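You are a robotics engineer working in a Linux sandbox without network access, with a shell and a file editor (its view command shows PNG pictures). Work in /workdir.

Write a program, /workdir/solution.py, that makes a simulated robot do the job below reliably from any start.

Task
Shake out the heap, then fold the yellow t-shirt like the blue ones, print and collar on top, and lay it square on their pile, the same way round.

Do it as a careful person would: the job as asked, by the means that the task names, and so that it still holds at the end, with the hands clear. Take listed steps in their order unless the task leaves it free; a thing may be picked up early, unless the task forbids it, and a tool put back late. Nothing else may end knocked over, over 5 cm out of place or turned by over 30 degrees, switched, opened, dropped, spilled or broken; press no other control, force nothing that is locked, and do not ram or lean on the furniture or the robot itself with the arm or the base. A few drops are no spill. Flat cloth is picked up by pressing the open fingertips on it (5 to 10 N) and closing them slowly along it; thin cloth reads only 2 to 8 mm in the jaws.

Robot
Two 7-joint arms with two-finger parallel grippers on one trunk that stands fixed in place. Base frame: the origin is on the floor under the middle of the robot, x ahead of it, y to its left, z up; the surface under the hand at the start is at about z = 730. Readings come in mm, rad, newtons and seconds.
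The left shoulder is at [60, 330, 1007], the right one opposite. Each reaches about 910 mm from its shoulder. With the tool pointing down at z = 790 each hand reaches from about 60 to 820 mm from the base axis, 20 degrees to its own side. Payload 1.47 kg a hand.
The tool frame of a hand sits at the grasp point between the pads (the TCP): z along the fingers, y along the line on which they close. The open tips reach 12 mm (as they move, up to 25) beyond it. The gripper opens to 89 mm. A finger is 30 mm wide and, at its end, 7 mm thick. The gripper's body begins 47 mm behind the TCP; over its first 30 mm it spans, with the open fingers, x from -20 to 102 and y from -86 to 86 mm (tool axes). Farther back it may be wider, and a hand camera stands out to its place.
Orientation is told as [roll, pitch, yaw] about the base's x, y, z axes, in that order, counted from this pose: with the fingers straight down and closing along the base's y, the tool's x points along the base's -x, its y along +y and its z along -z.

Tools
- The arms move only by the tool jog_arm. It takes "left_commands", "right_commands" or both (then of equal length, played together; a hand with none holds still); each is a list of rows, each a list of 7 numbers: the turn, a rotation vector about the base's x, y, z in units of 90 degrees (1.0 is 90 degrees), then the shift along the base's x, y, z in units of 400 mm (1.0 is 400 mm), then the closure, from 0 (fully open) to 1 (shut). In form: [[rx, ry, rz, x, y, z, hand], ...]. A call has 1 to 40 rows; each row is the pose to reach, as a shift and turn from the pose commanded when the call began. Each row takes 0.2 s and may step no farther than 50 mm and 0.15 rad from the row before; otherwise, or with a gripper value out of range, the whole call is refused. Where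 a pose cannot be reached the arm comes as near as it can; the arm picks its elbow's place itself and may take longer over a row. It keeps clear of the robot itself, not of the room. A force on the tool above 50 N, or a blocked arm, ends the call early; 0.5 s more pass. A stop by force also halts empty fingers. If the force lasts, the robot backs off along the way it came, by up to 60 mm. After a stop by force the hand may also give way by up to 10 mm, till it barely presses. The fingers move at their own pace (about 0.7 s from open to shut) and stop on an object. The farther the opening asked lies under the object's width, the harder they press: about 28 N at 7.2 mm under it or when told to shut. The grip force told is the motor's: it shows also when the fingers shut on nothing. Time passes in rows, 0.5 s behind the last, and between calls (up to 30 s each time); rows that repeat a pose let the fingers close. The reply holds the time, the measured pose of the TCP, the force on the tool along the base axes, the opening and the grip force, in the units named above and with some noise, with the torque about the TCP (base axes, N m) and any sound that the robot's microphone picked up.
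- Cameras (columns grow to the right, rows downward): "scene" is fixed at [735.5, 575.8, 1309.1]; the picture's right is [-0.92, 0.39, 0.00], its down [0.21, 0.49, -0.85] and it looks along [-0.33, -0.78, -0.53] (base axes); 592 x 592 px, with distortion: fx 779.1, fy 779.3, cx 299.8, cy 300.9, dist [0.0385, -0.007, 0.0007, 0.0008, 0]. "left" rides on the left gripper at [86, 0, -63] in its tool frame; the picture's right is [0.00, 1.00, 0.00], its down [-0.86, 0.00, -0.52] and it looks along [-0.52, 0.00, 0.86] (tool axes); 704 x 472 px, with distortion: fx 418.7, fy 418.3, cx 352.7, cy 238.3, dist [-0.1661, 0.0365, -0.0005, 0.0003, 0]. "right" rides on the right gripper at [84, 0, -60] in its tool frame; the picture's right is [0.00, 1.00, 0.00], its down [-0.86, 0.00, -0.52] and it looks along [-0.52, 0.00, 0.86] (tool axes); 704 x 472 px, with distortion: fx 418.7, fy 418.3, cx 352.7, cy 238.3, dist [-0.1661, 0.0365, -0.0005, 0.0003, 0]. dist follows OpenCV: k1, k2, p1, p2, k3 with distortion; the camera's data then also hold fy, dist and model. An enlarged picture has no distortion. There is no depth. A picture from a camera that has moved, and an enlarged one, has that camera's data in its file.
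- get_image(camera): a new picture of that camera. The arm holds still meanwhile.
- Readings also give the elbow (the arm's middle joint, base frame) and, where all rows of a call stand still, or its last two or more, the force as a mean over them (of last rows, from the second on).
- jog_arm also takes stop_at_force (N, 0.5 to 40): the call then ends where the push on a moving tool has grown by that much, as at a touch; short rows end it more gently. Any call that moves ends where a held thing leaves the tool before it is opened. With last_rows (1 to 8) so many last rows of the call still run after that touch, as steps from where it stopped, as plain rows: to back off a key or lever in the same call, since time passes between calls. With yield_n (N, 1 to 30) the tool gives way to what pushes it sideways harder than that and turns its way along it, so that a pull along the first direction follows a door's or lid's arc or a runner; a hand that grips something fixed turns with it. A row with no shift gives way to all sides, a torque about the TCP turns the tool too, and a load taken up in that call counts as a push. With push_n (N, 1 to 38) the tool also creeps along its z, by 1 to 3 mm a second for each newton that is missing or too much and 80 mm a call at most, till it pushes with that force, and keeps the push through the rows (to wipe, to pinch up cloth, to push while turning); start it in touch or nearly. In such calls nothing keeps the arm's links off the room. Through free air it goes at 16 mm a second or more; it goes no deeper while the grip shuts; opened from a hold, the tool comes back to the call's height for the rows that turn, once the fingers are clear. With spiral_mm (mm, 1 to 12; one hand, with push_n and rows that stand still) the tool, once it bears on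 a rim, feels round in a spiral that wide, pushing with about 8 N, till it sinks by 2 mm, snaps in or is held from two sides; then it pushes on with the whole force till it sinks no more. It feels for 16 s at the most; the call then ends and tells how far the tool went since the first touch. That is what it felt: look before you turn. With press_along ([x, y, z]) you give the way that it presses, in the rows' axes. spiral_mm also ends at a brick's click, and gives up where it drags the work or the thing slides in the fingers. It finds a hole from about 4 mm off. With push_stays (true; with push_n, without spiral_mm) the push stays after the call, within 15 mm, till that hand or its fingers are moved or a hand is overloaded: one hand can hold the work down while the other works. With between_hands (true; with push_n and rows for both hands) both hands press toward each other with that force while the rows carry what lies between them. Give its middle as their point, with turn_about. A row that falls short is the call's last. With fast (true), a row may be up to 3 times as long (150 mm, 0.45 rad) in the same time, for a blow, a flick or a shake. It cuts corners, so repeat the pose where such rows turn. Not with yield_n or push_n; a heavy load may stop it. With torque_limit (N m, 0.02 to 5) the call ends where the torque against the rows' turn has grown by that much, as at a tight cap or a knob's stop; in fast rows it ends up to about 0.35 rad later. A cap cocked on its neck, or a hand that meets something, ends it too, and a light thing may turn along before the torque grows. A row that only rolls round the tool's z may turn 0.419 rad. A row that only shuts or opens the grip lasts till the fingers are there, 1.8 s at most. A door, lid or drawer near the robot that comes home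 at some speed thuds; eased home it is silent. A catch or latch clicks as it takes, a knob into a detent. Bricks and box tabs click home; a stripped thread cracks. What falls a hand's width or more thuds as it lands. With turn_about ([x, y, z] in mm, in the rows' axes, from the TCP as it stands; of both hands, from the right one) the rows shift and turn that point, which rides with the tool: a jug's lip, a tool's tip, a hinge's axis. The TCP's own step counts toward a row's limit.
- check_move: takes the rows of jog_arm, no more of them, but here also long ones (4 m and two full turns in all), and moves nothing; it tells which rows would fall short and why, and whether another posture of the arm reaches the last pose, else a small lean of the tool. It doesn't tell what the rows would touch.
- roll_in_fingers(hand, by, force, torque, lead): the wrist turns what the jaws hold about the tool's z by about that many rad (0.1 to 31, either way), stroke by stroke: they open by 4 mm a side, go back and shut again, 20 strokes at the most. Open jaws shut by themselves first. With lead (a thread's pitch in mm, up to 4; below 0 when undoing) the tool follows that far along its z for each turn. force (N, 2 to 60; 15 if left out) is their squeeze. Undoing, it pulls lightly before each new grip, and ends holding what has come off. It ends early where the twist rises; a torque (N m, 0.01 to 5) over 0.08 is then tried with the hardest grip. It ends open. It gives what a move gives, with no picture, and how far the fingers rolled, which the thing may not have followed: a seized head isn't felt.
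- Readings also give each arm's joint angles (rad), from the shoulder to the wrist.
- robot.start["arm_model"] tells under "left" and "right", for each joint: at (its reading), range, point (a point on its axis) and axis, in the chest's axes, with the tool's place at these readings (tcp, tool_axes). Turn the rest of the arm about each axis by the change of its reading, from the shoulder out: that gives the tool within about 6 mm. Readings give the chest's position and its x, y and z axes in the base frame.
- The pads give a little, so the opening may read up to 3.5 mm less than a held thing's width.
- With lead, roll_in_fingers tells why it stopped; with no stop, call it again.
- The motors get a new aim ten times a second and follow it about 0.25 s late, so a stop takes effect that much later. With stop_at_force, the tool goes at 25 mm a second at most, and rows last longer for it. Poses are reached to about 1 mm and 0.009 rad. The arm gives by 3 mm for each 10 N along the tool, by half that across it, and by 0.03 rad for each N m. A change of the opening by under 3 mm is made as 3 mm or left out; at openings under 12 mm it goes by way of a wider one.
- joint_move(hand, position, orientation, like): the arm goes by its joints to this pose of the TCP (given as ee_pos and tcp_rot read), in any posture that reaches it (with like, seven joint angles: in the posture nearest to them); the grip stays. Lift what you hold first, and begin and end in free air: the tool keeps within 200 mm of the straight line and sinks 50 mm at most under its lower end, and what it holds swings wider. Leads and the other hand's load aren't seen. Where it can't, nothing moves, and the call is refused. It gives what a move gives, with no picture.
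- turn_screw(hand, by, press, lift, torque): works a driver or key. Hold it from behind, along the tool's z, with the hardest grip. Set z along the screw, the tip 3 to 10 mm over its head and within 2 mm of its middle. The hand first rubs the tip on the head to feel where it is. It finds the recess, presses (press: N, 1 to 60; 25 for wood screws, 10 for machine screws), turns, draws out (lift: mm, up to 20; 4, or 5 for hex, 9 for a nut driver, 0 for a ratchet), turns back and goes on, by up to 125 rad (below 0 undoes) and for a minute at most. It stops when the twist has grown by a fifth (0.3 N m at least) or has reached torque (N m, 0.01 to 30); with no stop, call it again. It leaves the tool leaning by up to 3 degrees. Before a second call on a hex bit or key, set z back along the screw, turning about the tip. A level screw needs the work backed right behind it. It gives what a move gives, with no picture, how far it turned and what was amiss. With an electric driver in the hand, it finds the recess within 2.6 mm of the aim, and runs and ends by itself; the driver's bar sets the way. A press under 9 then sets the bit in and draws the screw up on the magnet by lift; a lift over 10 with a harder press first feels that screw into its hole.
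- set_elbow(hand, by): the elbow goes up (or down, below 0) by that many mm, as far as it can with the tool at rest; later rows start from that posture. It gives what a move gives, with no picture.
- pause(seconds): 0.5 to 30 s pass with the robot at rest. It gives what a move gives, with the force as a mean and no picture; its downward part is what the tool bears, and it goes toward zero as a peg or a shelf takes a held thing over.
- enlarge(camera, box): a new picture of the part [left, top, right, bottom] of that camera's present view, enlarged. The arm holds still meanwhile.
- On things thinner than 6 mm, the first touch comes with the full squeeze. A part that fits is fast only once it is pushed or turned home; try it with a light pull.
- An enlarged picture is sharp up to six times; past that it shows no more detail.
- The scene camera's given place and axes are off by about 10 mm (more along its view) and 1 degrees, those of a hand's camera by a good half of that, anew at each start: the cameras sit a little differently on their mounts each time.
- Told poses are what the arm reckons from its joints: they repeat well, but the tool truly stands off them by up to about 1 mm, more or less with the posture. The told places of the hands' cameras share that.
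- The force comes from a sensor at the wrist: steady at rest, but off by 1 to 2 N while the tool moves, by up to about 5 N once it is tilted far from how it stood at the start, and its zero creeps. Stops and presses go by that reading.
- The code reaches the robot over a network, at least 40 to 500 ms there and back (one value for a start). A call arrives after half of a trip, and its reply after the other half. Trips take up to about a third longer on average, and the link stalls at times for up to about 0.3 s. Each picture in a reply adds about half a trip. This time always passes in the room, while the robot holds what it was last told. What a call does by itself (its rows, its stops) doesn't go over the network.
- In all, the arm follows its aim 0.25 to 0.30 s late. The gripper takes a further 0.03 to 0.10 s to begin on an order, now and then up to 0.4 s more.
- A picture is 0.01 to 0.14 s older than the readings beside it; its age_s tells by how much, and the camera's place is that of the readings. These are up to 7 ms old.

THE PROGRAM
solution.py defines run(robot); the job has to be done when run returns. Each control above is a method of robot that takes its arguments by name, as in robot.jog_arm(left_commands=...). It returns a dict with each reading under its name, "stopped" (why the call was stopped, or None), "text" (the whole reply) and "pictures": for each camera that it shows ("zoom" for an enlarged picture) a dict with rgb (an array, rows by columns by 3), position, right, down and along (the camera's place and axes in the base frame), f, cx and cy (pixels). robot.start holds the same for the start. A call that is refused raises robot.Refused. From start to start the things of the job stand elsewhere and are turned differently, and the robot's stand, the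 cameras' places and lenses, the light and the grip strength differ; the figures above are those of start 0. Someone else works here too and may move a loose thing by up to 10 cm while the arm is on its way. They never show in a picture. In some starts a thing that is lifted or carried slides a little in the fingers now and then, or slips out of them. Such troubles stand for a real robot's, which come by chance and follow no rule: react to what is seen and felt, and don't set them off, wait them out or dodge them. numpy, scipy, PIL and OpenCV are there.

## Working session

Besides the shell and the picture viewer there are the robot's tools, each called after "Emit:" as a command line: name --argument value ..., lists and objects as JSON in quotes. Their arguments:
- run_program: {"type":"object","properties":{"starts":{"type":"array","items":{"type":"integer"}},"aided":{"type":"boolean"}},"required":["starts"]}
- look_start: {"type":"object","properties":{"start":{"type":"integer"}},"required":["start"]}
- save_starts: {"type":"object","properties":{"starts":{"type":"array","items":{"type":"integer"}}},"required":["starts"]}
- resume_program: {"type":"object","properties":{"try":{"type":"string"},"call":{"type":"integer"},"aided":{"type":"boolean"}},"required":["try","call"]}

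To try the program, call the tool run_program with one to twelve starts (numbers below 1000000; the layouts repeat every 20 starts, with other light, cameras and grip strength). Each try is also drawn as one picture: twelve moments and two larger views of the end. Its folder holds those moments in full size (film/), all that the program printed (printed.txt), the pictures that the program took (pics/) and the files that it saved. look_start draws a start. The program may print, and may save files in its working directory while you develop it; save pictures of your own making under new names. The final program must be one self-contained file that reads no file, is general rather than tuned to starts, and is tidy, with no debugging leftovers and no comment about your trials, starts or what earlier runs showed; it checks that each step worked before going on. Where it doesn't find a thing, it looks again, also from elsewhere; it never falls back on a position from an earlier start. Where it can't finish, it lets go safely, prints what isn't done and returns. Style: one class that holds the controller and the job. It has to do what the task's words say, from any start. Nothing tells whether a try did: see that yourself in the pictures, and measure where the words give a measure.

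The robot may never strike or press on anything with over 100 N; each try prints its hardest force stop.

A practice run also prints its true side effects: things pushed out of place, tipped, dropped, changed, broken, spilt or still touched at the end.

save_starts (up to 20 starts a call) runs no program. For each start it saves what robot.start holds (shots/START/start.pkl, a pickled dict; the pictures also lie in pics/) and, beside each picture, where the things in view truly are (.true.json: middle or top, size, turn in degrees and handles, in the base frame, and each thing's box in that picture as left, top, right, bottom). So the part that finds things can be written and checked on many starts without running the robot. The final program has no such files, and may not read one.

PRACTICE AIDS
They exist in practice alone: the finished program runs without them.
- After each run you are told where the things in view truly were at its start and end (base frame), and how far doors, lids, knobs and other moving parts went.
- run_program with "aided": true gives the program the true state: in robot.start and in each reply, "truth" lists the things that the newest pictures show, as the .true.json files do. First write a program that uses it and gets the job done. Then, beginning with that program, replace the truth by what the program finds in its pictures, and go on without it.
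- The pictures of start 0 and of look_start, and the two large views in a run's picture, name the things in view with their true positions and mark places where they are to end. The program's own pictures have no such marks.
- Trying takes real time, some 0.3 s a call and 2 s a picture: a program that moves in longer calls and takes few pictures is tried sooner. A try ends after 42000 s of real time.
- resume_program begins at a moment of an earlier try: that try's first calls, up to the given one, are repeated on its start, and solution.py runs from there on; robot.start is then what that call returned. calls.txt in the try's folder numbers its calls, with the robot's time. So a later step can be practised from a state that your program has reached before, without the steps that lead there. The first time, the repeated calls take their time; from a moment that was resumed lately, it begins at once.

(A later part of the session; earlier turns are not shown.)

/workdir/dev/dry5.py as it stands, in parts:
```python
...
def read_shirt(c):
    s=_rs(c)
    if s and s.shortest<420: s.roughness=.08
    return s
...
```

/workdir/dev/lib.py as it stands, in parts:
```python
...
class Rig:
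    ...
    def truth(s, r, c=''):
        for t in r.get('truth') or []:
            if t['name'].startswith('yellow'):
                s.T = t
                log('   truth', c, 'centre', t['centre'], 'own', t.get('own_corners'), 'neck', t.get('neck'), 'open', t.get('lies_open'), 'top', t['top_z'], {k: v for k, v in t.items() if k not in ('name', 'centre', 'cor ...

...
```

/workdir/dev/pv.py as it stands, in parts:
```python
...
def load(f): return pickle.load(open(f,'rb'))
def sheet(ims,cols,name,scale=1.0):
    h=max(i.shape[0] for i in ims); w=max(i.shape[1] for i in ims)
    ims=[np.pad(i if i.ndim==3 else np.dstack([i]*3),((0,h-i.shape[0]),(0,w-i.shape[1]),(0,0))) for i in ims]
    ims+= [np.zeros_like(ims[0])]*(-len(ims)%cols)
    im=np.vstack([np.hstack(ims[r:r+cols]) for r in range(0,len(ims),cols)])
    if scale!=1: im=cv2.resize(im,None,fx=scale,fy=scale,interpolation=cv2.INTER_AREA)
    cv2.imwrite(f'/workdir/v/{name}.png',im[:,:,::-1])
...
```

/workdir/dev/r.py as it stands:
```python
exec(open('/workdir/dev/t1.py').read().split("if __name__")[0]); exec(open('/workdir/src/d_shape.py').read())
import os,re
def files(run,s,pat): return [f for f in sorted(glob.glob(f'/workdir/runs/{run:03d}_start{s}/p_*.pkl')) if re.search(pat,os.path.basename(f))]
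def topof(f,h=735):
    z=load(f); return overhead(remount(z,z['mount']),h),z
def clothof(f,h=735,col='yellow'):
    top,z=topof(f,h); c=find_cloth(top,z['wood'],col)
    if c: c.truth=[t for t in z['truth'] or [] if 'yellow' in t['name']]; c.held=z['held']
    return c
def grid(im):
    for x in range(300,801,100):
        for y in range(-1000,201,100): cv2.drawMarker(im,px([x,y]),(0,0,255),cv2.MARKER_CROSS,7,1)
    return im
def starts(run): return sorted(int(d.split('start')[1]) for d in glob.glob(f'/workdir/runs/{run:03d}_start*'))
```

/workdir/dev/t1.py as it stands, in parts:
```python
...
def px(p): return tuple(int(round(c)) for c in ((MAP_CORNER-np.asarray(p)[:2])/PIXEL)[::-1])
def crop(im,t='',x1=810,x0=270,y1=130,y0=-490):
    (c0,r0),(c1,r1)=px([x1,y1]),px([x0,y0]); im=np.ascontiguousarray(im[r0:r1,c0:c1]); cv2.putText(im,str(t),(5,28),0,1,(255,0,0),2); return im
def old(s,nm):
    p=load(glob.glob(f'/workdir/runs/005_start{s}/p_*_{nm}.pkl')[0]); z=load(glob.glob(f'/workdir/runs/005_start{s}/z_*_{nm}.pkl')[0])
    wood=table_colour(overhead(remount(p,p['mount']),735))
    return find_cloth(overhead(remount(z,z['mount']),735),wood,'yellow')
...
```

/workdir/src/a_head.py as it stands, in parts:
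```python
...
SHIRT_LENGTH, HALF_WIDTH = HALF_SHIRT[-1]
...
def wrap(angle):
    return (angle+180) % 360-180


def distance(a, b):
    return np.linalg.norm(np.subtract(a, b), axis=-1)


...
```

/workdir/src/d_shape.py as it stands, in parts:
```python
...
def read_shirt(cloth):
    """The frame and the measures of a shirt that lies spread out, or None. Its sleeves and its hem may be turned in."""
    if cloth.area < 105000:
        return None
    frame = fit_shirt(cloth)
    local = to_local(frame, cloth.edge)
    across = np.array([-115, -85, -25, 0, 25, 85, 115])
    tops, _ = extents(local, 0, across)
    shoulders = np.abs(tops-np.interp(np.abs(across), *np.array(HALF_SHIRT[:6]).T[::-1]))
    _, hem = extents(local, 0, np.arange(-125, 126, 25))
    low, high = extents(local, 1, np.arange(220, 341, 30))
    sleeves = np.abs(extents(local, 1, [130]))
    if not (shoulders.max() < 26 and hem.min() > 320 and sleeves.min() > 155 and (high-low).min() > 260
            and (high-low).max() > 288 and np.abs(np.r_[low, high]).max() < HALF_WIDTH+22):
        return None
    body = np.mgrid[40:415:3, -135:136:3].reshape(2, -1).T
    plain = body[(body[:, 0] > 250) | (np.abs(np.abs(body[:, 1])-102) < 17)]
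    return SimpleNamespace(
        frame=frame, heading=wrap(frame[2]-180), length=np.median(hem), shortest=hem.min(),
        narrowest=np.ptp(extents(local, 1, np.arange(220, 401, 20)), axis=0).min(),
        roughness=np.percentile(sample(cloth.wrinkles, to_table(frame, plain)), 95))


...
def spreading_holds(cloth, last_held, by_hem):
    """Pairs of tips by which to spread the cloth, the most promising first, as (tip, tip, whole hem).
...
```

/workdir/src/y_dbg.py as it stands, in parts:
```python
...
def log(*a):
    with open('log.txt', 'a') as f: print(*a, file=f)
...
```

```bash
cd /workdir/dev; python3 t27.py 19; python3 - <<'E'
exec(open('/workdir/dev/r.py').read())
for s in starts(19):
    f=files(19,s,'zoom_inspect')[0]
    z=load(f)
    for t in z['truth']:
        if 'yellow' in t['name'] or (s==3): print(s,{k:v for k,v in t.items() if k not in('box',)})
E
```

```text
3 (65, 16, 4) strip L73 R86 mid 164 hem 165 [('6.1', '6.4')]
    fold u [-104. -105.] v [ 81. -75.] sh [ 71. -86.] w 156.0 158.0 neck [94. -1.] flare 0 -1 hem [28. -7.] top 47.0
    fold u [-104. -103.] v [ 84. -76.] sh [ 76. -88.] w 161.0 164.0 neck [98. -2.] flare 5 0 hem [31. -8.] top 40.0
    fold u [-105. -103.] v [ 85. -75.] sh [ 77. -86.] w 160.0 163.0 neck [97.  0.] flare 4 0 hem [32. -5.] top 40.0
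4 (65, 16, 4) strip L78 R90 mid 171 hem 178 [('5.9', '5.9')]
    fold u [-104. -104.] v [ 88. -85.] sh [ 87. -92.] w 173.0 178.0 neck [98. -6.] flare 15 -5 hem [ 26. -35.] top 39.0
    fold u [-105. -105.] v [ 88. -87.] sh [ 88. -96.] w 175.0 184.0 neck [99. -5.] flare 15 1 hem [ 25. -34.] top 36.0
    fold u [-106. -106.] v [ 88. -87.] sh [ 88. -92.] w 175.0 179.0 neck [99. -6.] flare 16 -5 hem [ 25. -34.] top 36.0
5 (85, 12, 3) strip L78 R91 mid 175 hem 176 [('6.8', '7.6')]
    fold u [-109. -104.] v [ 85. -91.] sh [104. -90.] w 176.0 195.0 neck [102.   7.] flare 19 7 hem [ 34. -35.] top 37.0
    fold u [-111. -105.] v [ 86. -91.] sh [ 99. -89.] w 177.0 188.0 neck [101.   7.] flare 13 6 hem [ 35. -35.] top 33.0
    fold u [-111. -105.] v [ 87. -91.] sh [103. -90.] w 178.0 194.0 neck [101.   6.] flare 19 6 hem [ 34. -35.] top 33.0
6 (65, 16, 4) strip L65 R98 mid 161 hem 171 [('6.7', '6.4')]
    fold u [-108.  -98.] v [ 74. -80.] sh [105. -89.] w 154.0 194.0 neck [105.  18.] flare 22 9 hem [ 39. -48.] top 43.0
    fold u [-111.  -99.] v [ 77. -82.] sh [108. -89.] w 159.0 197.0 neck [104.  19.] flare 24 10 hem [ 39. -47.] top 40.0
    fold u [-111.  -99.] v [ 77. -82.] sh [104. -88.] w 159.0 192.0 neck [104.  19.] flare 20 9 hem [ 39. -47.] top 40.0
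9 (65, 16, 4) strip L86 R79 mid 169 hem 176 [('7.8', '6.3')]
    fold u [-101. -107.] v [ 81. -86.] sh [  78. -113.] w 167.0 191.0 neck [103. -16.] flare 7 19 hem [ 43. -69.] top 39.0
    fold u [-102. -110.] v [ 82. -87.] sh [  80. -114.] w 169.0 194.0 neck [104. -16.] flare 10 20 hem [ 43. -69.] top 32.0
    fold u [-104. -110.] v [ 81. -87.] sh [  81. -101.] w 168.0 181.0 neck [103. -14.] flare 9 8 hem [ 46. -68.] top 32.0
10 (85, 12, 3) strip L90 R79 mid 179 hem 176 [('6.3', '6.3')]
    fold u [-109. -118.] v [ 97. -86.] sh [  70. -109.] w 183.0 180.0 neck [ 98. -15.] flare -4 15 hem [ 55. -98.] top 37.0
    fold u [-109. -117.] v [ 98. -87.] sh [  73. -108.] w 185.0 181.0 neck [ 98. -14.] flare -3 15 hem [ 55. -98.] top 32.0
    fold u [-111. -117.] v [ 98. -86.] sh [  75. -108.] w 184.0 183.0 neck [ 98. -11.] flare -4 17 hem [ 56. -94.] top 32.0
13 (85, 12, 3) strip L89 R76 mid 176 hem 175 [('6.4', '7.3')]
    fold u [-112. -103.] v [ 82. -86.] sh [ 99. -96.] w 168.0 194.0 neck [ 93. -10.] flare 19 10 hem [ 41. -53.] top 39.0
    fold u [-113. -109.] v [ 84. -86.] sh [101. -96.] w 170.0 196.0 neck [93. -9.] flare 20 11 hem [ 40. -53.] top 35.0
    fold u [-112. -109.] v [ 84. -85.] sh [101. -95.] w 169.0 195.0 neck [94. -9.] flare 20 10 hem [ 40. -53.] top 35.0
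14 (85, 12, 3) strip L72 R93 mid 165 hem 170 [('7.2', '6.8')]
    fold u [-105. -107.] v [ 81. -80.] sh [ 88. -87.] w 161.0 175.0 neck [105.   1.] flare 15 -5 hem [ 13. -75.] top 34.0
    fold u [-106. -109.] v [ 83. -81.] sh [ 89. -86.] w 164.0 175.0 neck [105.   3.] flare 14 -4 hem [ 14. -74.] top 31.0
    fold u [-107. -110.] v [ 82. -82.] sh [ 88. -86.] w 164.0 174.0 neck [105.   2.] flare 14 -5 hem [ 13. -75.] top 32.0
15 (85, 12, 3) strip L81 R88 mid 172 hem 177 [('6.1', '7.6')]
    fold u [-102. -102.] v [ 85. -82.] sh [ 87. -90.] w 167.0 176.0 neck [104.   8.] flare -2 9 hem [ 65. -60.] top 44.0
    fold u [-104. -103.] v [ 87. -81.] sh [ 89. -90.] w 169.0 179.0 neck [104.   8.] flare 1 10 hem [ 64. -60.] top 37.0
    fold u [-104. -104.] v [ 88. -80.] sh [ 89. -90.] w 169.0 179.0 neck [105.   7.] flare 1 10 hem [ 64. -60.] top 37.0
16 (65, 16, 4) strip L77 R86 mid 167 hem 173 [('7.5', '5.2')]
    fold u [-102. -101.] v [ 81. -93.] sh [ 91. -78.] w 173.0 168.0 neck [104.  13.] flare 0 5 hem [ 35. -30.] top 47.0
    fold u [-111. -107.] v [ 77. -94.] sh [ 94. -79.] w 171.0 173.0 neck [100.  13.] flare 4 6 hem [ 36. -31.] top 42.0
    fold u [-111. -107.] v [ 78. -93.] sh [ 94. -78.] w 171.0 172.0 neck [101.  13.] flare 3 6 hem [ 36. -30.] top 42.0
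18 (65, 16, 4) strip L74 R86 mid 157 hem 161 [('5.6', '4.4'), ('7.6', '4.8')]
    fold u [-112. -114.] v [ 79. -80.] sh [ 113. -105.] w 159.0 218.0 neck [90. 10.] flare 29 30 hem [ 89. -28.] top 39.0
    fold u [-113. -120.] v [ 82. -80.] sh [ 114. -105.] w 162.0 219.0 neck [89. 10.] flare 30 30 hem [ 88. -27.] top 35.0
    fold u [-113. -121.] v [ 83. -79.] sh [ 114. -105.] w 162.0 219.0 neck [89. 10.] flare 30 30 hem [ 88. -27.] top 35.0
19 (85, 12, 3) strip L83 R78 mid 166 hem 169 [('7.3', '6.5')]
    fold u [-109. -104.] v [ 82. -77.] sh [ 89. -76.] w 159.0 165.0 neck [108.   1.] flare 5 -1 hem [ 31. -48.] top 42.0
    fold u [-110. -108.] v [ 84. -81.] sh [ 91. -94.] w 165.0 185.0 neck [108.   2.] flare 6 18 hem [ 32. -48.] top 37.0
    fold u [-111. -108.] v [ 85. -79.] sh [ 92. -88.] w 164.0 180.0 neck [108.   4.] flare 5 14 hem [ 33. -47.] top 37.0
3 {'name': 'yellow t-shirt', 'centre': [442.0, -371.0, 796.0], 'corners': [[333.0, -306.0, 799.0], [362.0, -464.0, 803.0], [567.0, -440.0, 787.0], [536.0, -279.0, 794.0]], 'top_z': 822.0, 'own_corners': [[517.0, -328.0, 788.0], [511.0, -368.0, 801.0], [477.0, -352.0, 801.0], [500.0, -372.0, 802.0]], 'lies_open': 0.26, 'neck': [547.0, -356.0, 784.0]}
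3 {'name': 'folded blue t-shirt', 'centre': [450.0, -371.0, 772.0], 'size': [189.0, 229.0, 21.0], 'yaw': -80.0, 'tilt': 0, 'foot_top_z': [761.0, 782.0]}
4 {'name': 'yellow t-shirt', 'centre': [444.0, -364.0, 795.0], 'corners': [[343.0, -279.0, 797.0], [349.0, -454.0, 792.0], [549.0, -456.0, 790.0], [545.0, -272.0, 789.0]], 'top_z': 818.0, 'own_corners': [[535.0, -335.0, 788.0], [535.0, -394.0, 785.0], [489.0, -322.0, 799.0], [491.0, -377.0, 804.0]], 'lies_open': 0.27, 'neck': [550.0, -365.0, 784.0]}
5 {'name': 'yellow t-shirt', 'centre': [438.0, -384.0, 795.0], 'corners': [[320.0, -328.0, 798.0], [366.0, -499.0, 794.0], [564.0, -452.0, 791.0], [515.0, -270.0, 790.0]], 'top_z': 815.0, 'own_corners': [[515.0, -336.0, 788.0], [539.0, -402.0, 786.0], [470.0, -332.0, 798.0], [499.0, -381.0, 794.0]], 'lies_open': 0.29, 'neck': [545.0, -357.0, 784.0]}
6 {'name': 'yellow t-shirt', 'centre': [439.0, -350.0, 797.0], 'corners': [[331.0, -283.0, 791.0], [351.0, -441.0, 787.0], [550.0, -438.0, 790.0], [526.0, -242.0, 789.0]], 'top_z': 822.0, 'own_corners': [[523.0, -311.0, 784.0], [522.0, -397.0, 786.0], [498.0, -304.0, 807.0], [479.0, -369.0, 794.0]], 'lies_open': 0.28, 'neck': [549.0, -330.0, 784.0]}
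9 {'name': 'yellow t-shirt', 'centre': [440.0, -361.0, 795.0], 'corners': [[341.0, -276.0, 799.0], [339.0, -445.0, 794.0], [544.0, -465.0, 798.0], [544.0, -271.0, 802.0]], 'top_z': 814.0, 'own_corners': [[518.0, -308.0, 797.0], [542.0, -420.0, 786.0], [496.0, -321.0, 799.0], [467.0, -366.0, 795.0]], 'lies_open': 0.28, 'neck': [550.0, -366.0, 784.0]}
10 {'name': 'yellow t-shirt', 'centre': [434.0, -368.0, 794.0], 'corners': [[336.0, -268.0, 797.0], [334.0, -453.0, 788.0], [542.0, -467.0, 798.0], [545.0, -286.0, 790.0]], 'top_z': 814.0, 'own_corners': [[506.0, -305.0, 793.0], [522.0, -457.0, 792.0], [502.0, -342.0, 799.0], [472.0, -382.0, 794.0]], 'lies_open': 0.3, 'neck': [546.0, -373.0, 784.0]}
13 {'name': 'yellow t-shirt', 'centre': [437.0, -350.0, 796.0], 'corners': [[335.0, -269.0, 795.0], [342.0, -439.0, 793.0], [547.0, -445.0, 795.0], [524.0, -249.0, 798.0]], 'top_z': 817.0, 'own_corners': [[523.0, -310.0, 784.0], [533.0, -403.0, 791.0], [494.0, -328.0, 806.0], [494.0, -366.0, 795.0]], 'lies_open': 0.28, 'neck': [542.0, -358.0, 784.0]}
14 {'name': 'yellow t-shirt', 'centre': [443.0, -358.0, 794.0], 'corners': [[343.0, -275.0, 798.0], [342.0, -439.0, 795.0], [556.0, -440.0, 795.0], [548.0, -265.0, 793.0]], 'top_z': 813.0, 'own_corners': [[529.0, -341.0, 787.0], [530.0, -429.0, 788.0], [499.0, -324.0, 802.0], [489.0, -376.0, 787.0]], 'lies_open': 0.29, 'neck': [555.0, -351.0, 784.0]}
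15 {'name': 'yellow t-shirt', 'centre': [442.0, -379.0, 796.0], 'corners': [[333.0, -311.0, 801.0], [357.0, -478.0, 796.0], [563.0, -458.0, 789.0], [522.0, -283.0, 802.0]], 'top_z': 819.0, 'own_corners': [[516.0, -309.0, 785.0], [532.0, -432.0, 791.0], [484.0, -351.0, 800.0], [477.0, -365.0, 787.0]], 'lies_open': 0.28, 'neck': [550.0, -361.0, 784.0]}
16 {'name': 'yellow t-shirt', 'centre': [438.0, -344.0, 797.0], 'corners': [[334.0, -280.0, 788.0], [344.0, -451.0, 782.0], [547.0, -429.0, 782.0], [539.0, -256.0, 786.0]], 'top_z': 824.0, 'own_corners': [[517.0, -315.0, 793.0], [506.0, -382.0, 787.0], [487.0, -333.0, 805.0], [496.0, -331.0, 783.0]], 'lies_open': 0.28, 'neck': [548.0, -337.0, 784.0]}
18 {'name': 'yellow t-shirt', 'centre': [432.0, -347.0, 796.0], 'corners': [[334.0, -280.0, 789.0], [329.0, -442.0, 787.0], [519.0, -464.0, 783.0], [524.0, -245.0, 799.0]], 'top_z': 817.0, 'own_corners': [[528.0, -271.0, 788.0], [494.0, -386.0, 795.0], [492.0, -328.0, 799.0], [492.0, -354.0, 793.0]], 'lies_open': 0.27, 'neck': [537.0, -348.0, 784.0]}
19 {'name': 'yellow t-shirt', 'centre': [442.0, -366.0, 796.0], 'corners': [[339.0, -285.0, 792.0], [343.0, -450.0, 795.0], [542.0, -459.0, 781.0], [549.0, -274.0, 785.0]], 'top_z': 819.0, 'own_corners': [[510.0, -334.0, 795.0], [512.0, -414.0, 796.0], [491.0, -362.0, 790.0], [480.0, -348.0, 797.0]], 'lies_open': 0.29, 'neck': [558.0, -363.0, 784.0]}
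```

View /workdir/v/a.png

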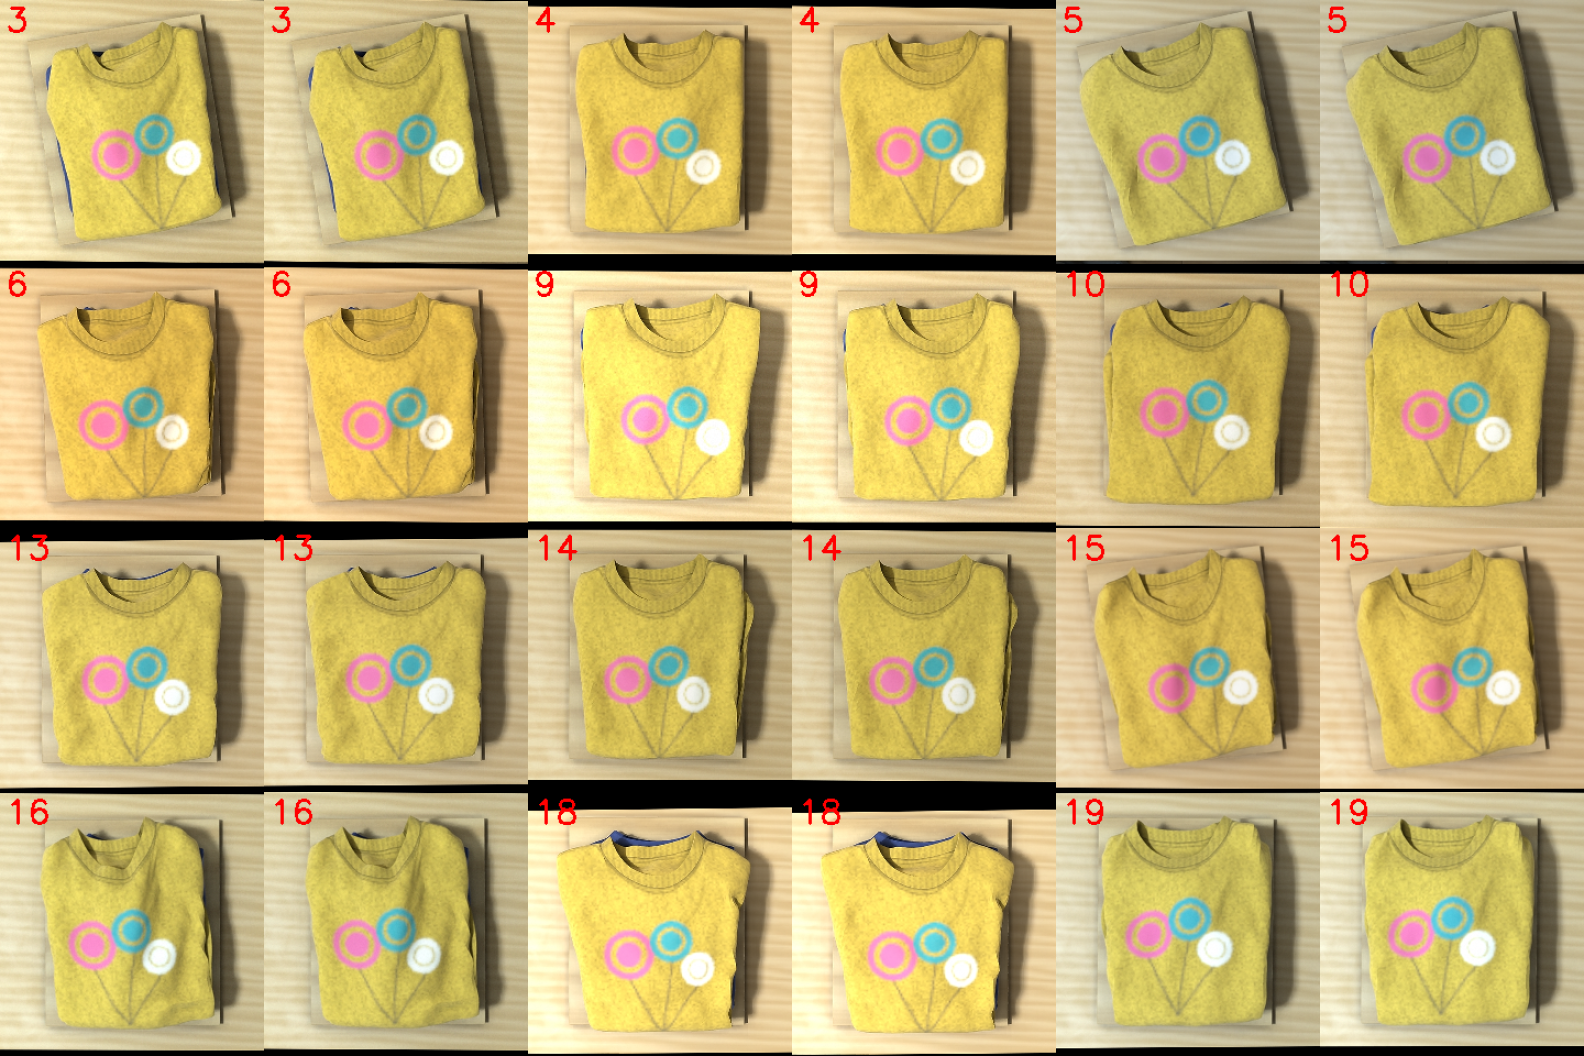

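```bash
cd /workdir/src; cp e_job.py ../dev/e_job_019.py; cp d_shape.py ../dev/d_shape_019.py
python3 - <<'E'
p='d_shape.py'; s=open(p).read()
s=s.replace("""    if not (shoulders.max() < 26 and hem.min() > 320 and sleeves.min() > 155 and (high-low).min() > 260
            and (high-low).max() > 288 and np.abs(np.r_[low, high]).max() < HALF_WIDTH+22):
""","""    if not (shoulders.max() < 26 and hem[1:-1].min() > 320 and sleeves.min() > 155 and (high-low).min() > 250
            and (high-low).max() > 280 and np.abs(np.r_[low, high]).max() < HALF_WIDTH+22):
""")
s=s.replace("""        frame=frame, heading=wrap(frame[2]-180), length=np.median(hem), shortest=hem.min(),
""","""        frame=frame, heading=wrap(frame[2]-180), length=np.median(hem), shortest=hem.min(),
        hem_tips=cloth.edge[(local@[[1, 1], [-1, 1]]).argmax(0)],
""")
open(p,'w').write(s)
E
cd ../dev; cat > t31.py <<'E'
exec(open('/workdir/dev/r.py').read())
new=read_shirt
exec(open('/workdir/dev/d_shape_019.py').read()); old=read_shirt
from multiprocessing import Pool
def one(a):
    run,s=a; out=[]
    for k,f in enumerate(files(run,s,'zoom_lay_flat')):
        c=clothof(f)
        if not c or c.area<105000: continue
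        n,o=new(c),old(c)
        if n:
            ch=spreading_holds(c,c.held,False)[0]
            t=np.array(c.truth[0]['own_corners'])[:2,:2] if c.truth else np.zeros((2,2))
            d=lambda p: distance(np.array(p)[:,None],t).min(1).round()
            out.append((f,run,s,k,o is None,ch[2],d(n.hem_tips),d(ch[:2]),distance(n.hem_tips[:,None],np.array(ch[:2])).min(1).round(),n.hem_tips,c.face_up))
    return out
R=sum(Pool(2).map(one,[(r,s) for r in (14,15,16,19) for s in starts(r)]),[])
ims=[]
for r in R:
    if r[4] or not r[5] or r[8].max()>12:
        print(r[1:9],r[10]); im=topof(r[0])[0].copy()
        for p in r[9]: cv2.circle(im,px(p),8,(255,0,0),2)
        ims.append(crop(im,f'{r[1]} {r[2]}#{r[3]} {"NEW" if r[4] else ""}',850,250,150,-500))
print(len(R)); sheet(ims,7,'a',0.5)
E
time python3 t31.py
```

```text
(14, 5, 2, True, True, array([17.,  7.]), array([8., 7.]), array([10.,  0.])) True
(14, 37, 3, False, False, array([54., 43.]), array([363., 302.]), array([350., 343.])) False
(14, 37, 4, False, False, array([17., 13.]), array([344., 301.]), array([308., 354.])) True
(15, 1, 6, True, True, array([4., 1.]), array([3., 1.]), array([2., 0.])) True
(15, 4, 2, False, True, array([45., 27.]), array([56., 27.]), array([32.,  0.])) True
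(15, 4, 8, False, True, array([ 7., 28.]), array([5., 5.]), array([ 2., 24.])) True
(15, 23, 2, False, False, array([45., 37.]), array([274., 353.]), array([308., 390.])) True
(15, 23, 3, False, True, array([22., 46.]), array([22., 25.]), array([ 2., 41.])) True
(15, 23, 7, False, True, array([ 6., 30.]), array([ 5., 25.]), array([ 2., 20.])) True
(15, 27, 2, True, True, array([8., 7.]), array([7., 7.]), array([2., 2.])) True
(15, 27, 3, False, True, array([6., 8.]), array([ 8., 15.]), array([ 2., 20.])) True
(16, 1, 4, False, False, array([ 5., 21.]), array([  5., 376.]), array([  0., 308.])) True
(16, 10, 4, False, False, array([49., 35.]), array([333.,  48.]), array([  2., 291.])) True
(19, 3, 3, False, True, array([11., 32.]), array([11., 11.]), array([ 0., 25.])) True
(19, 6, 4, False, True, array([ 8., 44.]), array([ 8., 46.]), array([14.,  2.])) True
(19, 15, 9, False, True, array([19., 12.]), array([15., 10.]), array([23.,  2.])) True
(19, 18, 3, False, True, array([ 6., 22.]), array([ 6., 11.]), array([ 0., 13.])) True
(19, 19, 3, False, False, array([ 6., 28.]), array([  6., 395.]), array([  0., 300.])) True
(19, 19, 5, True, True, array([43., 29.]), array([39., 30.]), array([16.,  2.])) True
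(19, 19, 6, True, False, array([32., 16.]), array([ 32., 374.]), array([  0., 233.])) True
141
real	1m35.185s
user	1m46.439s
sys	0m2.337s
```

View /workdir/v/a.png

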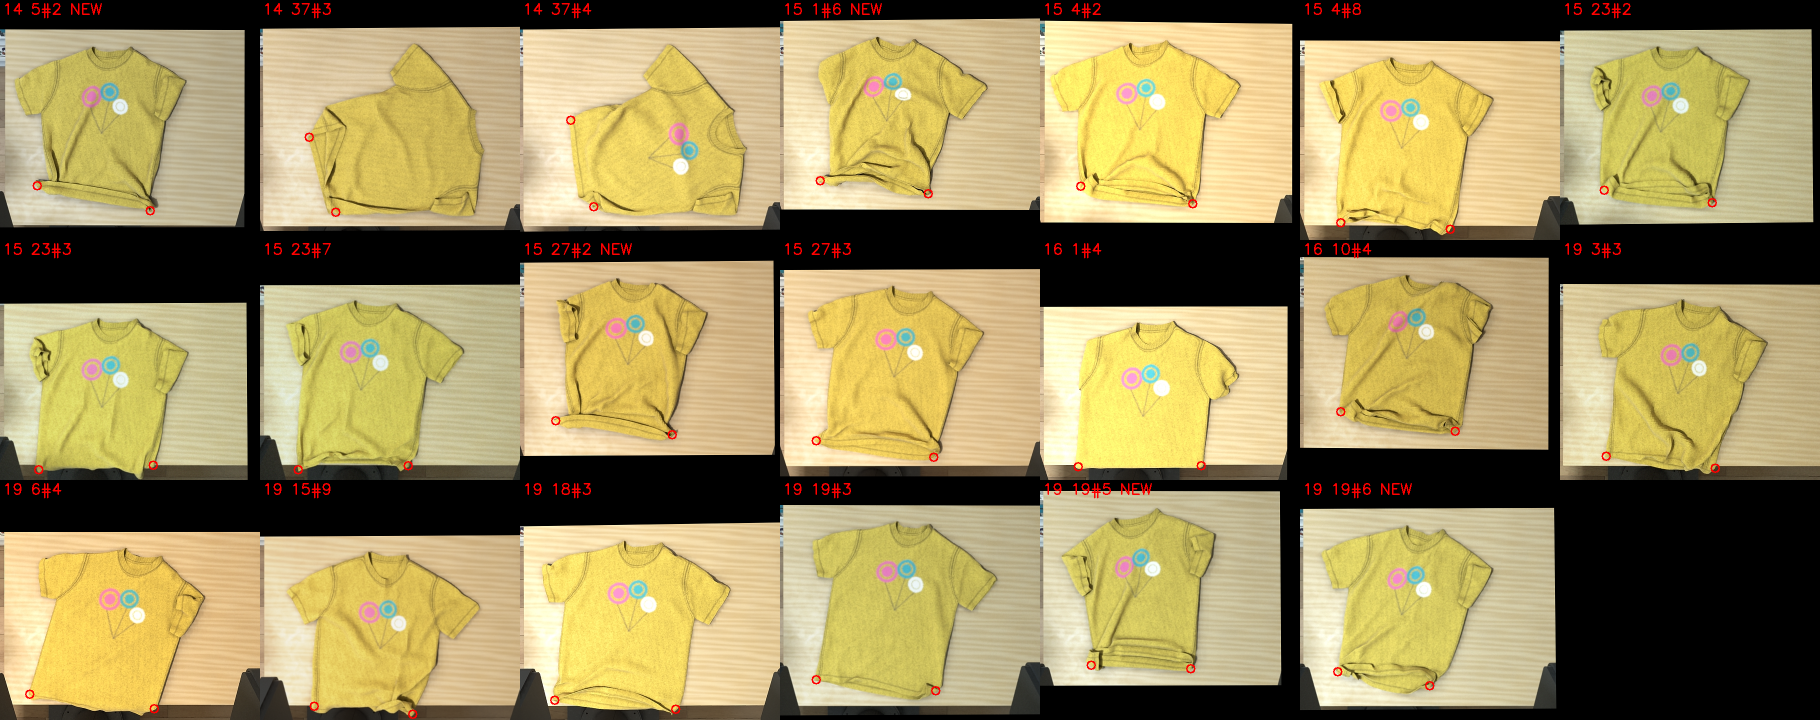

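```bash
cd /workdir/dev; cat > t32.py <<'E'
exec(open('/workdir/dev/r.py').read())
from multiprocessing import Pool
def one(a):
    run,s=a; out=[]
    L=open(f'/workdir/runs/{run:03d}_start{s}/log.txt').read().split('\n')
    for k,f in enumerate(files(run,s,'zoom_lay_flat')):
        c=clothof(f); n=int(os.path.basename(f)[2:5])
        i=[k for k,l in enumerate(L) if l.startswith(f'   pic {n} zoom')][0]; note=''
        for l in L[i+1:]:
            if 'zoom' in l: break
            if l.startswith('SPREAD'): note+='H' if l.split()[1]=='True' else 'S'
            if 'smooth_hem' in l and 'm' not in note: note+='m'
            if 'draw_back' in l and 'b' not in note: note+='b'
            if 'put_down' in l and 'P' not in note: note+='P'
            if 'fold_side' in l and 'F' not in note: note+='F'
        out.append(('+' if c and read_shirt(c) else '.')+note)
    return f'{run} {s}: '+' '.join(out)
for o in Pool(2).map(one,[(r,s) for r in (14,15,16,19) for s in starts(r)]): print(o)
E
time python3 t32.py
```

```text
14 1: .S .H +H +F
14 3: .S .H .H +F
14 5: .S .H +H +H +F
14 7: .S .H .H +H +F
14 8: .S .H .H +F
14 9: .S .H .H +H +H +S +H +H +F
14 23: .S .H .H +H +F
14 27: .S .H +F
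14 29: .S .H .H +F
14 37: .S .S .S +S +S +H .H .
14 43: .S .H +H +H +F
14 49: .S .H .H +F
15 0: .S .S .S .H .S .S .H +m +F
15 1: .S .H +H +m +S .H +H +H +S .S .m
15 3: .S .H +m +F
15 4: .S .H +m +S .S .S .H +m +S .H +m +S .m
15 5: .S .H +H +m +F
15 6: .S .H +F
15 7: .S .H +m +S .S .S .S .S .H +m +H +m
15 12: .S .S .S .H .HP .H .H .H +S .m
15 13: .S .H +m +F
15 16: .SP .S .S .S .S +H +F
15 23: .S .H +m +S .HP .H +m +S .H +H +H +m +S .m
15 27: .S .H +H +F
16 1: .S .H +H +m +b .H +F
16 2: .S .S .S .S .S .H +m +F
16 3: .S .H +m +F
16 4: .S .H +H .H +m +F
16 7: .S .H +H +m +b .H +F
16 9: .S .H .H +F
16 10: .S .SP .S .H +m +b +F
16 11: .S .H +m +F
16 14: .S .H .H +m +b .H +F
16 15: .S .H .H +F
16 18: .S .H +m +b +F
16 19: .S .H +m +b +m +F
19 3: .S .H +m +b .H +H +H +F
19 4: .S .H +m +b +H +F
19 5: .S .H +m +m +b .H +F
19 6: .S .H +m +m +b +H +F
19 9: .S .H .H +F
19 10: .S +H +m +F
19 13: .S .H +m +F
19 14: .S .H .H +F
19 15: .S .S .H .H .H .H .S .H +m +b +m +H +F
19 16: .S .S .H +m +S .S .S .S .S .H +m +F
19 18: .S .H +m +b +H +F
19 19: .S .H +m +S .H +H +S .S .H .H +F
real	1m1.436s
user	1m14.267s
sys	0m2.049s
```

```bash
cd /workdir/dev; python3 - <<'E'
exec(open('/workdir/dev/r.py').read())
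for run in (16,19):
  for s in starts(run):
    fs=files(run,s,'')
    g=lambda f:[t for t in load(f)['truth'] or [] if 'board' in t['name']]
    a=next(g(f) for f in fs if g(f))[0]; b=next(g(f) for f in fs[::-1] if g(f))[0]
    print(run,s,a['centre'],a['yaw'],np.subtract(b['centre'],a['centre']),b['yaw']-a['yaw'],len(files(run,s,'zoom_return_pile')))
E
head -30 ../runs/019_start19/calls.txt | cut -c1-250; ls ../runs/019_start19/pics | head -8; cat ../runs/019_start19/pics/*zoom*.json | head -50
```

```text
16 1 [523.0, -741.0, 735.0] -68.0 [-69. 387.   0.] -22.0 1
16 2 [511.0, -739.0, 735.0] -94.0 [-61. 417.   0.] 6.0 1
16 3 [492.0, -709.0, 735.0] -109.0 [-38. 354.   0.] 27.0 1
16 4 [530.0, -719.0, 735.0] -70.0 [-73. 382.   0.] -20.0 1
16 7 [516.0, -731.0, 735.0] -99.0 [-62. 360.   0.] 13.0 1
16 9 [503.0, -849.0, 735.0] -88.0 [-49. 504.   0.] -2.0 1
16 10 [489.0, -850.0, 735.0] -79.0 [0. 0. 0.] 0.0 0
16 11 [488.0, -771.0, 735.0] -95.0 [-34. 432.   0.] 7.0 1
16 14 [511.0, -811.0, 735.0] -76.0 [-54. 430.   0.] -14.0 1
16 15 [464.0, -749.0, 735.0] -105.0 [-11. 383.   0.] 22.0 1
16 18 [495.0, -819.0, 735.0] -80.0 [-40. 452.   0.] -10.0 1
16 19 [469.0, -705.0, 735.0] -79.0 [-15. 352.   0.] -11.0 1
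19 3 [492.0, -709.0, 735.0] -109.0 [-38. 343.   0.] 28.0 1
19 4 [530.0, -719.0, 735.0] -70.0 [-74. 361.   0.] -20.0 1
19 5 [484.0, -801.0, 735.0] -116.0 [-32. 419.   0.] 38.0 1
19 6 [516.0, -765.0, 735.0] -95.0 [-64. 416.   0.] 7.0 1
19 9 [503.0, -849.0, 735.0] -88.0 [-50. 495.   0.] -2.0 1
19 10 [489.0, -850.0, 735.0] -79.0 [-33. 486.   0.] -11.0 1
19 13 [526.0, -712.0, 735.0] -77.0 [-72. 366.   0.] -13.0 1
19 14 [511.0, -811.0, 735.0] -76.0 [-56. 459.   0.] -14.0 1
19 15 [464.0, -749.0, 735.0] -105.0 [-11. 371.   0.] 22.0 1
19 16 [516.0, -833.0, 735.0] -75.0 [-62. 478.   0.] -15.0 1
19 18 [495.0, -819.0, 735.0] -80.0 [-41. 463.   0.] -10.0 1
19 19 [469.0, -705.0, 735.0] -79.0 [-13. 342.   0.] -11.0 1
1 5.0 s joint_move
2 9.1 s joint_move
3 11.2 s jog_arm
4 11.6 s get_image
5 14.3 s jog_arm
6 14.8 s get_image
7 17.3 s jog_arm
8 17.7 s get_image
9 20.2 s jog_arm
10 20.6 s get_image
11 24.8 s jog_arm
12 27.2 s joint_move
13 29.7 s jog_arm
14 30.1 s get_image
15 30.9 s enlarge
16 33.4 s jog_arm
17 36.0 s joint_move
18 38.4 s jog_arm
19 38.9 s get_image
20 39.6 s enlarge
21 42.0 s jog_arm
22 42.5 s get_image
23 43.2 s enlarge
24 45.8 s jog_arm
25 48.4 s joint_move
26 50.9 s jog_arm
27 51.3 s get_image
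28 52.0 s enlarge
29 54.5 s jog_arm
30 57.3 s joint_move
000_left.json
000_left.png
000_right.json
000_right.png
000_scene.json
000_scene.png
005_right.json
005_right.png
{"position": [498.4, -699.6, 1352.9], "right": [0.0034, -1.0, -0.0001], "down": [-1.0, -0.0034, -0.0033], "along": [0.0033, 0.0001, -1.0], "f": 950.6, "cx": 334.6, "cy": 190.0, "age_s": 0.022}{"position": [440.3, -709.8, 1203.1], "right": [-0.0008, -1.0, 0.001], "down": [-1.0, 0.0008, 0.0061], "along": [-0.0061, -0.001, -1.0], "f": 743.0, "cx": 352.4, "cy": 295.9, "age_s": 0.032}{"position": [418.7, -550.2, 1202.3], "right": [0.0005, -1.0, -0.0012], "down": [-1.0, -0.0005, -0.0001], "along": [0.0001, 0.0012, -1.0], "f": 714.6, "cx": 83.3, "cy": 326.6, "age_s": 0.032}{"position": [458.3, -710.2, 1353.2], "right": [0.001, -1.0, -0.0004], "down": [-1.0, -0.001, 0.0015], "along": [-0.0015, 0.0004, -1.0], "f": 957.8, "cx": 351.3, "cy": 262.3, "age_s": 0.032}{"position": [438.9, -709.9, 1202.9], "right": [-0.0011, -1.0, -0.0], "down": [-1.0, 0.0011, 0.0055], "along": [-0.0055, 0.0, -1.0], "f": 742.8, "cx": 351.5, "cy": 297.7, "age_s": 0.039}{"position": [519.3, -170.8, 1452.0], "right": [-0.0039, -1.0, -0.0006], "down": [-1.0, 0.0039, 0.0016], "along": [-0.0016, 0.0006, -1.0], "f": 1142.6, "cx": 359.6, "cy": 266.9, "age_s": 0.049}{"position": [519.1, -169.9, 1452.9], "right": [0.0062, -1.0, -0.0051], "down": [-1.0, -0.0062, 0.006], "along": [-0.006, 0.0051, -1.0], "f": 729.0, "cx": 307.6, "cy": 256.8, "age_s": 0.034}{"position": [519.0, -171.0, 1452.8], "right": [-0.0026, -1.0, 0.0003], "down": [-1.0, 0.0026, 0.0044], "along": [-0.0044, -0.0003, -1.0], "f": 697.3, "cx": 350.5, "cy": 292.9, "age_s": 0.026}{"position": [519.5, -170.4, 1452.6], "right": [-0.0007, -1.0, -0.0028], "down": [-1.0, 0.0006, 0.0057], "along":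 [-0.0057, 0.0028, -1.0], "f": 653.7, "cx": 355.7, "cy": 255.7, "age_s": 0.028}{"position": [519.0, -170.6, 1452.8], "right": [-0.0025, -1.0, -0.0043], "down": [-1.0, 0.0025, 0.0041], "along": [-0.0041, 0.0043, -1.0], "f": 897.0, "cx": 305.6, "cy": 146.5, "age_s": 0.034}{"position": [519.5, -169.8, 1451.7], "right": [-0.001, -1.0, 0.0011], "down": [-1.0, 0.001, 0.0105], "along": [-0.0105, -0.0011, -1.0], "f": 702.1, "cx": 426.1, "cy": 313.8, "age_s": 0.023}{"position": [518.8, -169.1, 1452.8], "right": [0.0034, -1.0, 0.0039], "down": [-1.0, -0.0034, 0.007], "along": [-0.007, -0.004, -1.0], "f": 681.8, "cx": 401.9, "cy": 261.0, "age_s": 0.053}{"position": [518.8, -169.7, 1451.9], "right": [0.0007, -1.0, 0.0004], "down": [-1.0, -0.0007, 0.0038], "along": [-0.0038, -0.0005, -1.0], "f": 944.6, "cx": 319.3, "cy": 128.1, "age_s": 0.047}{"position": [520.1, -170.0, 1452.2], "right": [-0.0018, -1.0, -0.0012], "down": [-0.9999, 0.0018, 0.0126], "along": [-0.0126, 0.0013, -0.9999], "f": 856.5, "cx": 317.3, "cy": 199.1, "age_s": 0.023}{"position": [519.0, -170.0, 1452.3], "right": [-0.0028, -1.0, -0.0004], "down": [-1.0, 0.0028, 0.0025], "along": [-0.0025, 0.0004, -1.0], "f": 785.2, "cx": 358.5, "cy": 219.2, "age_s": 0.049}{"position": [518.7, -170.1, 1452.6], "right": [-0.0005, -1.0, -0.0029], "down": [-1.0, 0.0005, 0.0057], "along": [-0.0057, 0.0029, -1.0], "f": 647.7, "cx": 368.3, "cy": 271.7, "age_s": 0.021}{"position": [519.7, -169.5, 1453.3], "right": [-0.0014, -1.0, 0.0021], "down": [-1.0, 0.0014, 0.0063], "along": [-0.0063, -0.0021, -1.0], "f": 644.6, "cx": 344.9, "cy": 273.8, "age_s": 0.026}{"position": [519.7, -168.6, 1453.8], "right": [-0.0019, -1.0, 0.0001], "down": [-1.0, 0.0019, 0.0046], "along": [-0.0046, -0.0001, -1.0], "f": 658.1, "cx": 384.6, "cy": 275.3, "age_s":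 0.023}{"position": [461.5, -709.8, 1352.5], "right": [0.0019, -1.0, -0.0001], "down": [-1.0, -0.0019, -0.0007], "along": [0.0007, 0.0001, -1.0], "f": 952.9, "cx": 351.3, "cy": 253.9, "age_s": 0.047}{"position": [439.6, -708.4, 1202.7], "right": [-0.0015, -1.0, -0.0006], "down": [-1.0, 0.0015, 0.0072], "along": [-0.0072, 0.0006, -1.0], "f": 742.8, "cx": 348.5, "cy": 297.7, "age_s": 0.031}{"position": [447.9, -366.1, 1352.9], "right": [0.0016, -1.0, -0.004], "down": [-1.0, -0.0016, 0.0005], "along": [-0.0005, 0.004, -1.0], "f": 999.4, "cx": 346.4, "cy": 255.9, "age_s": 0.033}{"position": [425.1, -365.7, 1202.8], "right": [0.0013, -1.0, -0.0039], "down": [-1.0, -0.0013, 0.0005], "along": [-0.0005, 0.0039, -1.0], "f": 785.8, "cx": 346.5, "cy": 295.8, "age_s": 0.03}{"position": [518.9, -169.6, 1453.1], "right": [-0.0072, -1.0, 0.0011], "down": [-1.0, 0.0072, 0.0075], "along": [-0.0075, -0.0011, -1.0], "f": 655.4, "cx": 386.1, "cy": 277.6, "age_s": 0.021}{"position": [842.4, 298.0, 1492.6], "right": [-0.6255, 0.7802, 0.0], "down": [0.609, 0.4883, -0.6251], "along": [-0.4877, -0.391, -0.7806], "f": 1563.1, "cx": 571.0, "cy": 317.5, "age_s": 0.113}{"position": [842.4, 298.0, 1492.6], "right": [-0.6255, 0.7802, 0.0], "down": [0.609, 0.4883, -0.6251], "along": [-0.4877, -0.391, -0.7806], "f": 1564.4, "cx": 590.9, "cy": 469.2, "age_s": 0.061}{"position": [842.4, 298.0, 1492.6], "right": [-0.6255, 0.7802, 0.0], "down": [0.609, 0.4883, -0.6251], "along": [-0.4877, -0.391, -0.7806], "f": 1567.0, "cx": 591.3, "cy": 552.1, "age_s": 0.118}{"position": [842.4, 298.0, 1492.6], "right": [-0.6255, 0.7802, 0.0], "down": [0.609, 0.4883, -0.6251], "along": [-0.4877, -0.391, -0.7806], "f": 1564.8, "cx": 590.9, "cy": 492.7, "age_s": 0.103}{"position": [427.1, -366.4, 1302.3], "right": [0.0029, -1.0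, -0.0045], "down": [-1.0, -0.0029, 0.0028], "along": [-0.0028, 0.0045, -1.0], "f": 844.1, "cx": 347.1, "cy": 295.5, "age_s": 0.03}{"position": [842.4, 298.0, 1492.6], "right": [-0.6255, 0.7802, 0.0], "down": [0.609, 0.4883, -0.6251], "along": [-0.4877, -0.391, -0.7806], "f": 1565.3, "cx": 591.0, "cy": 488.9, "age_s": 0.064}{"position": [842.4, 298.0, 1492.6], "right": [-0.6255, 0.7802, 0.0], "down": [0.609, 0.4883, -0.6251], "along": [-0.4877, -0.391, -0.7806], "f": 1564.8, "cx": 590.9, "cy": 492.7, "age_s": 0.067}{"position": [426.5, -366.5, 1302.2], "right": [-0.0029, -1.0, -0.005], "down": [-1.0, 0.0029, 0.0068], "along": [-0.0068, 0.005, -1.0], "f": 843.8, "cx": 348.2, "cy": 299.7, "age_s": 0.049}{"position": [842.4, 298.0, 1492.6], "right": [-0.6255, 0.7802, 0.0], "down": [0.609, 0.4883, -0.6251], "along": [-0.4877, -0.391, -0.7806], "f": 1565.3, "cx": 591.0, "cy": 486.9, "age_s": 0.067}{"position": [461.8, -609.5, 1353.1], "right": [0.0032, -1.0, -0.0014], "down": [-1.0, -0.0032, 0.003], "along": [-0.003, 0.0014, -1.0], "f": 839.3, "cx": 190.2, "cy": 256.6, "age_s": 0.034}
```

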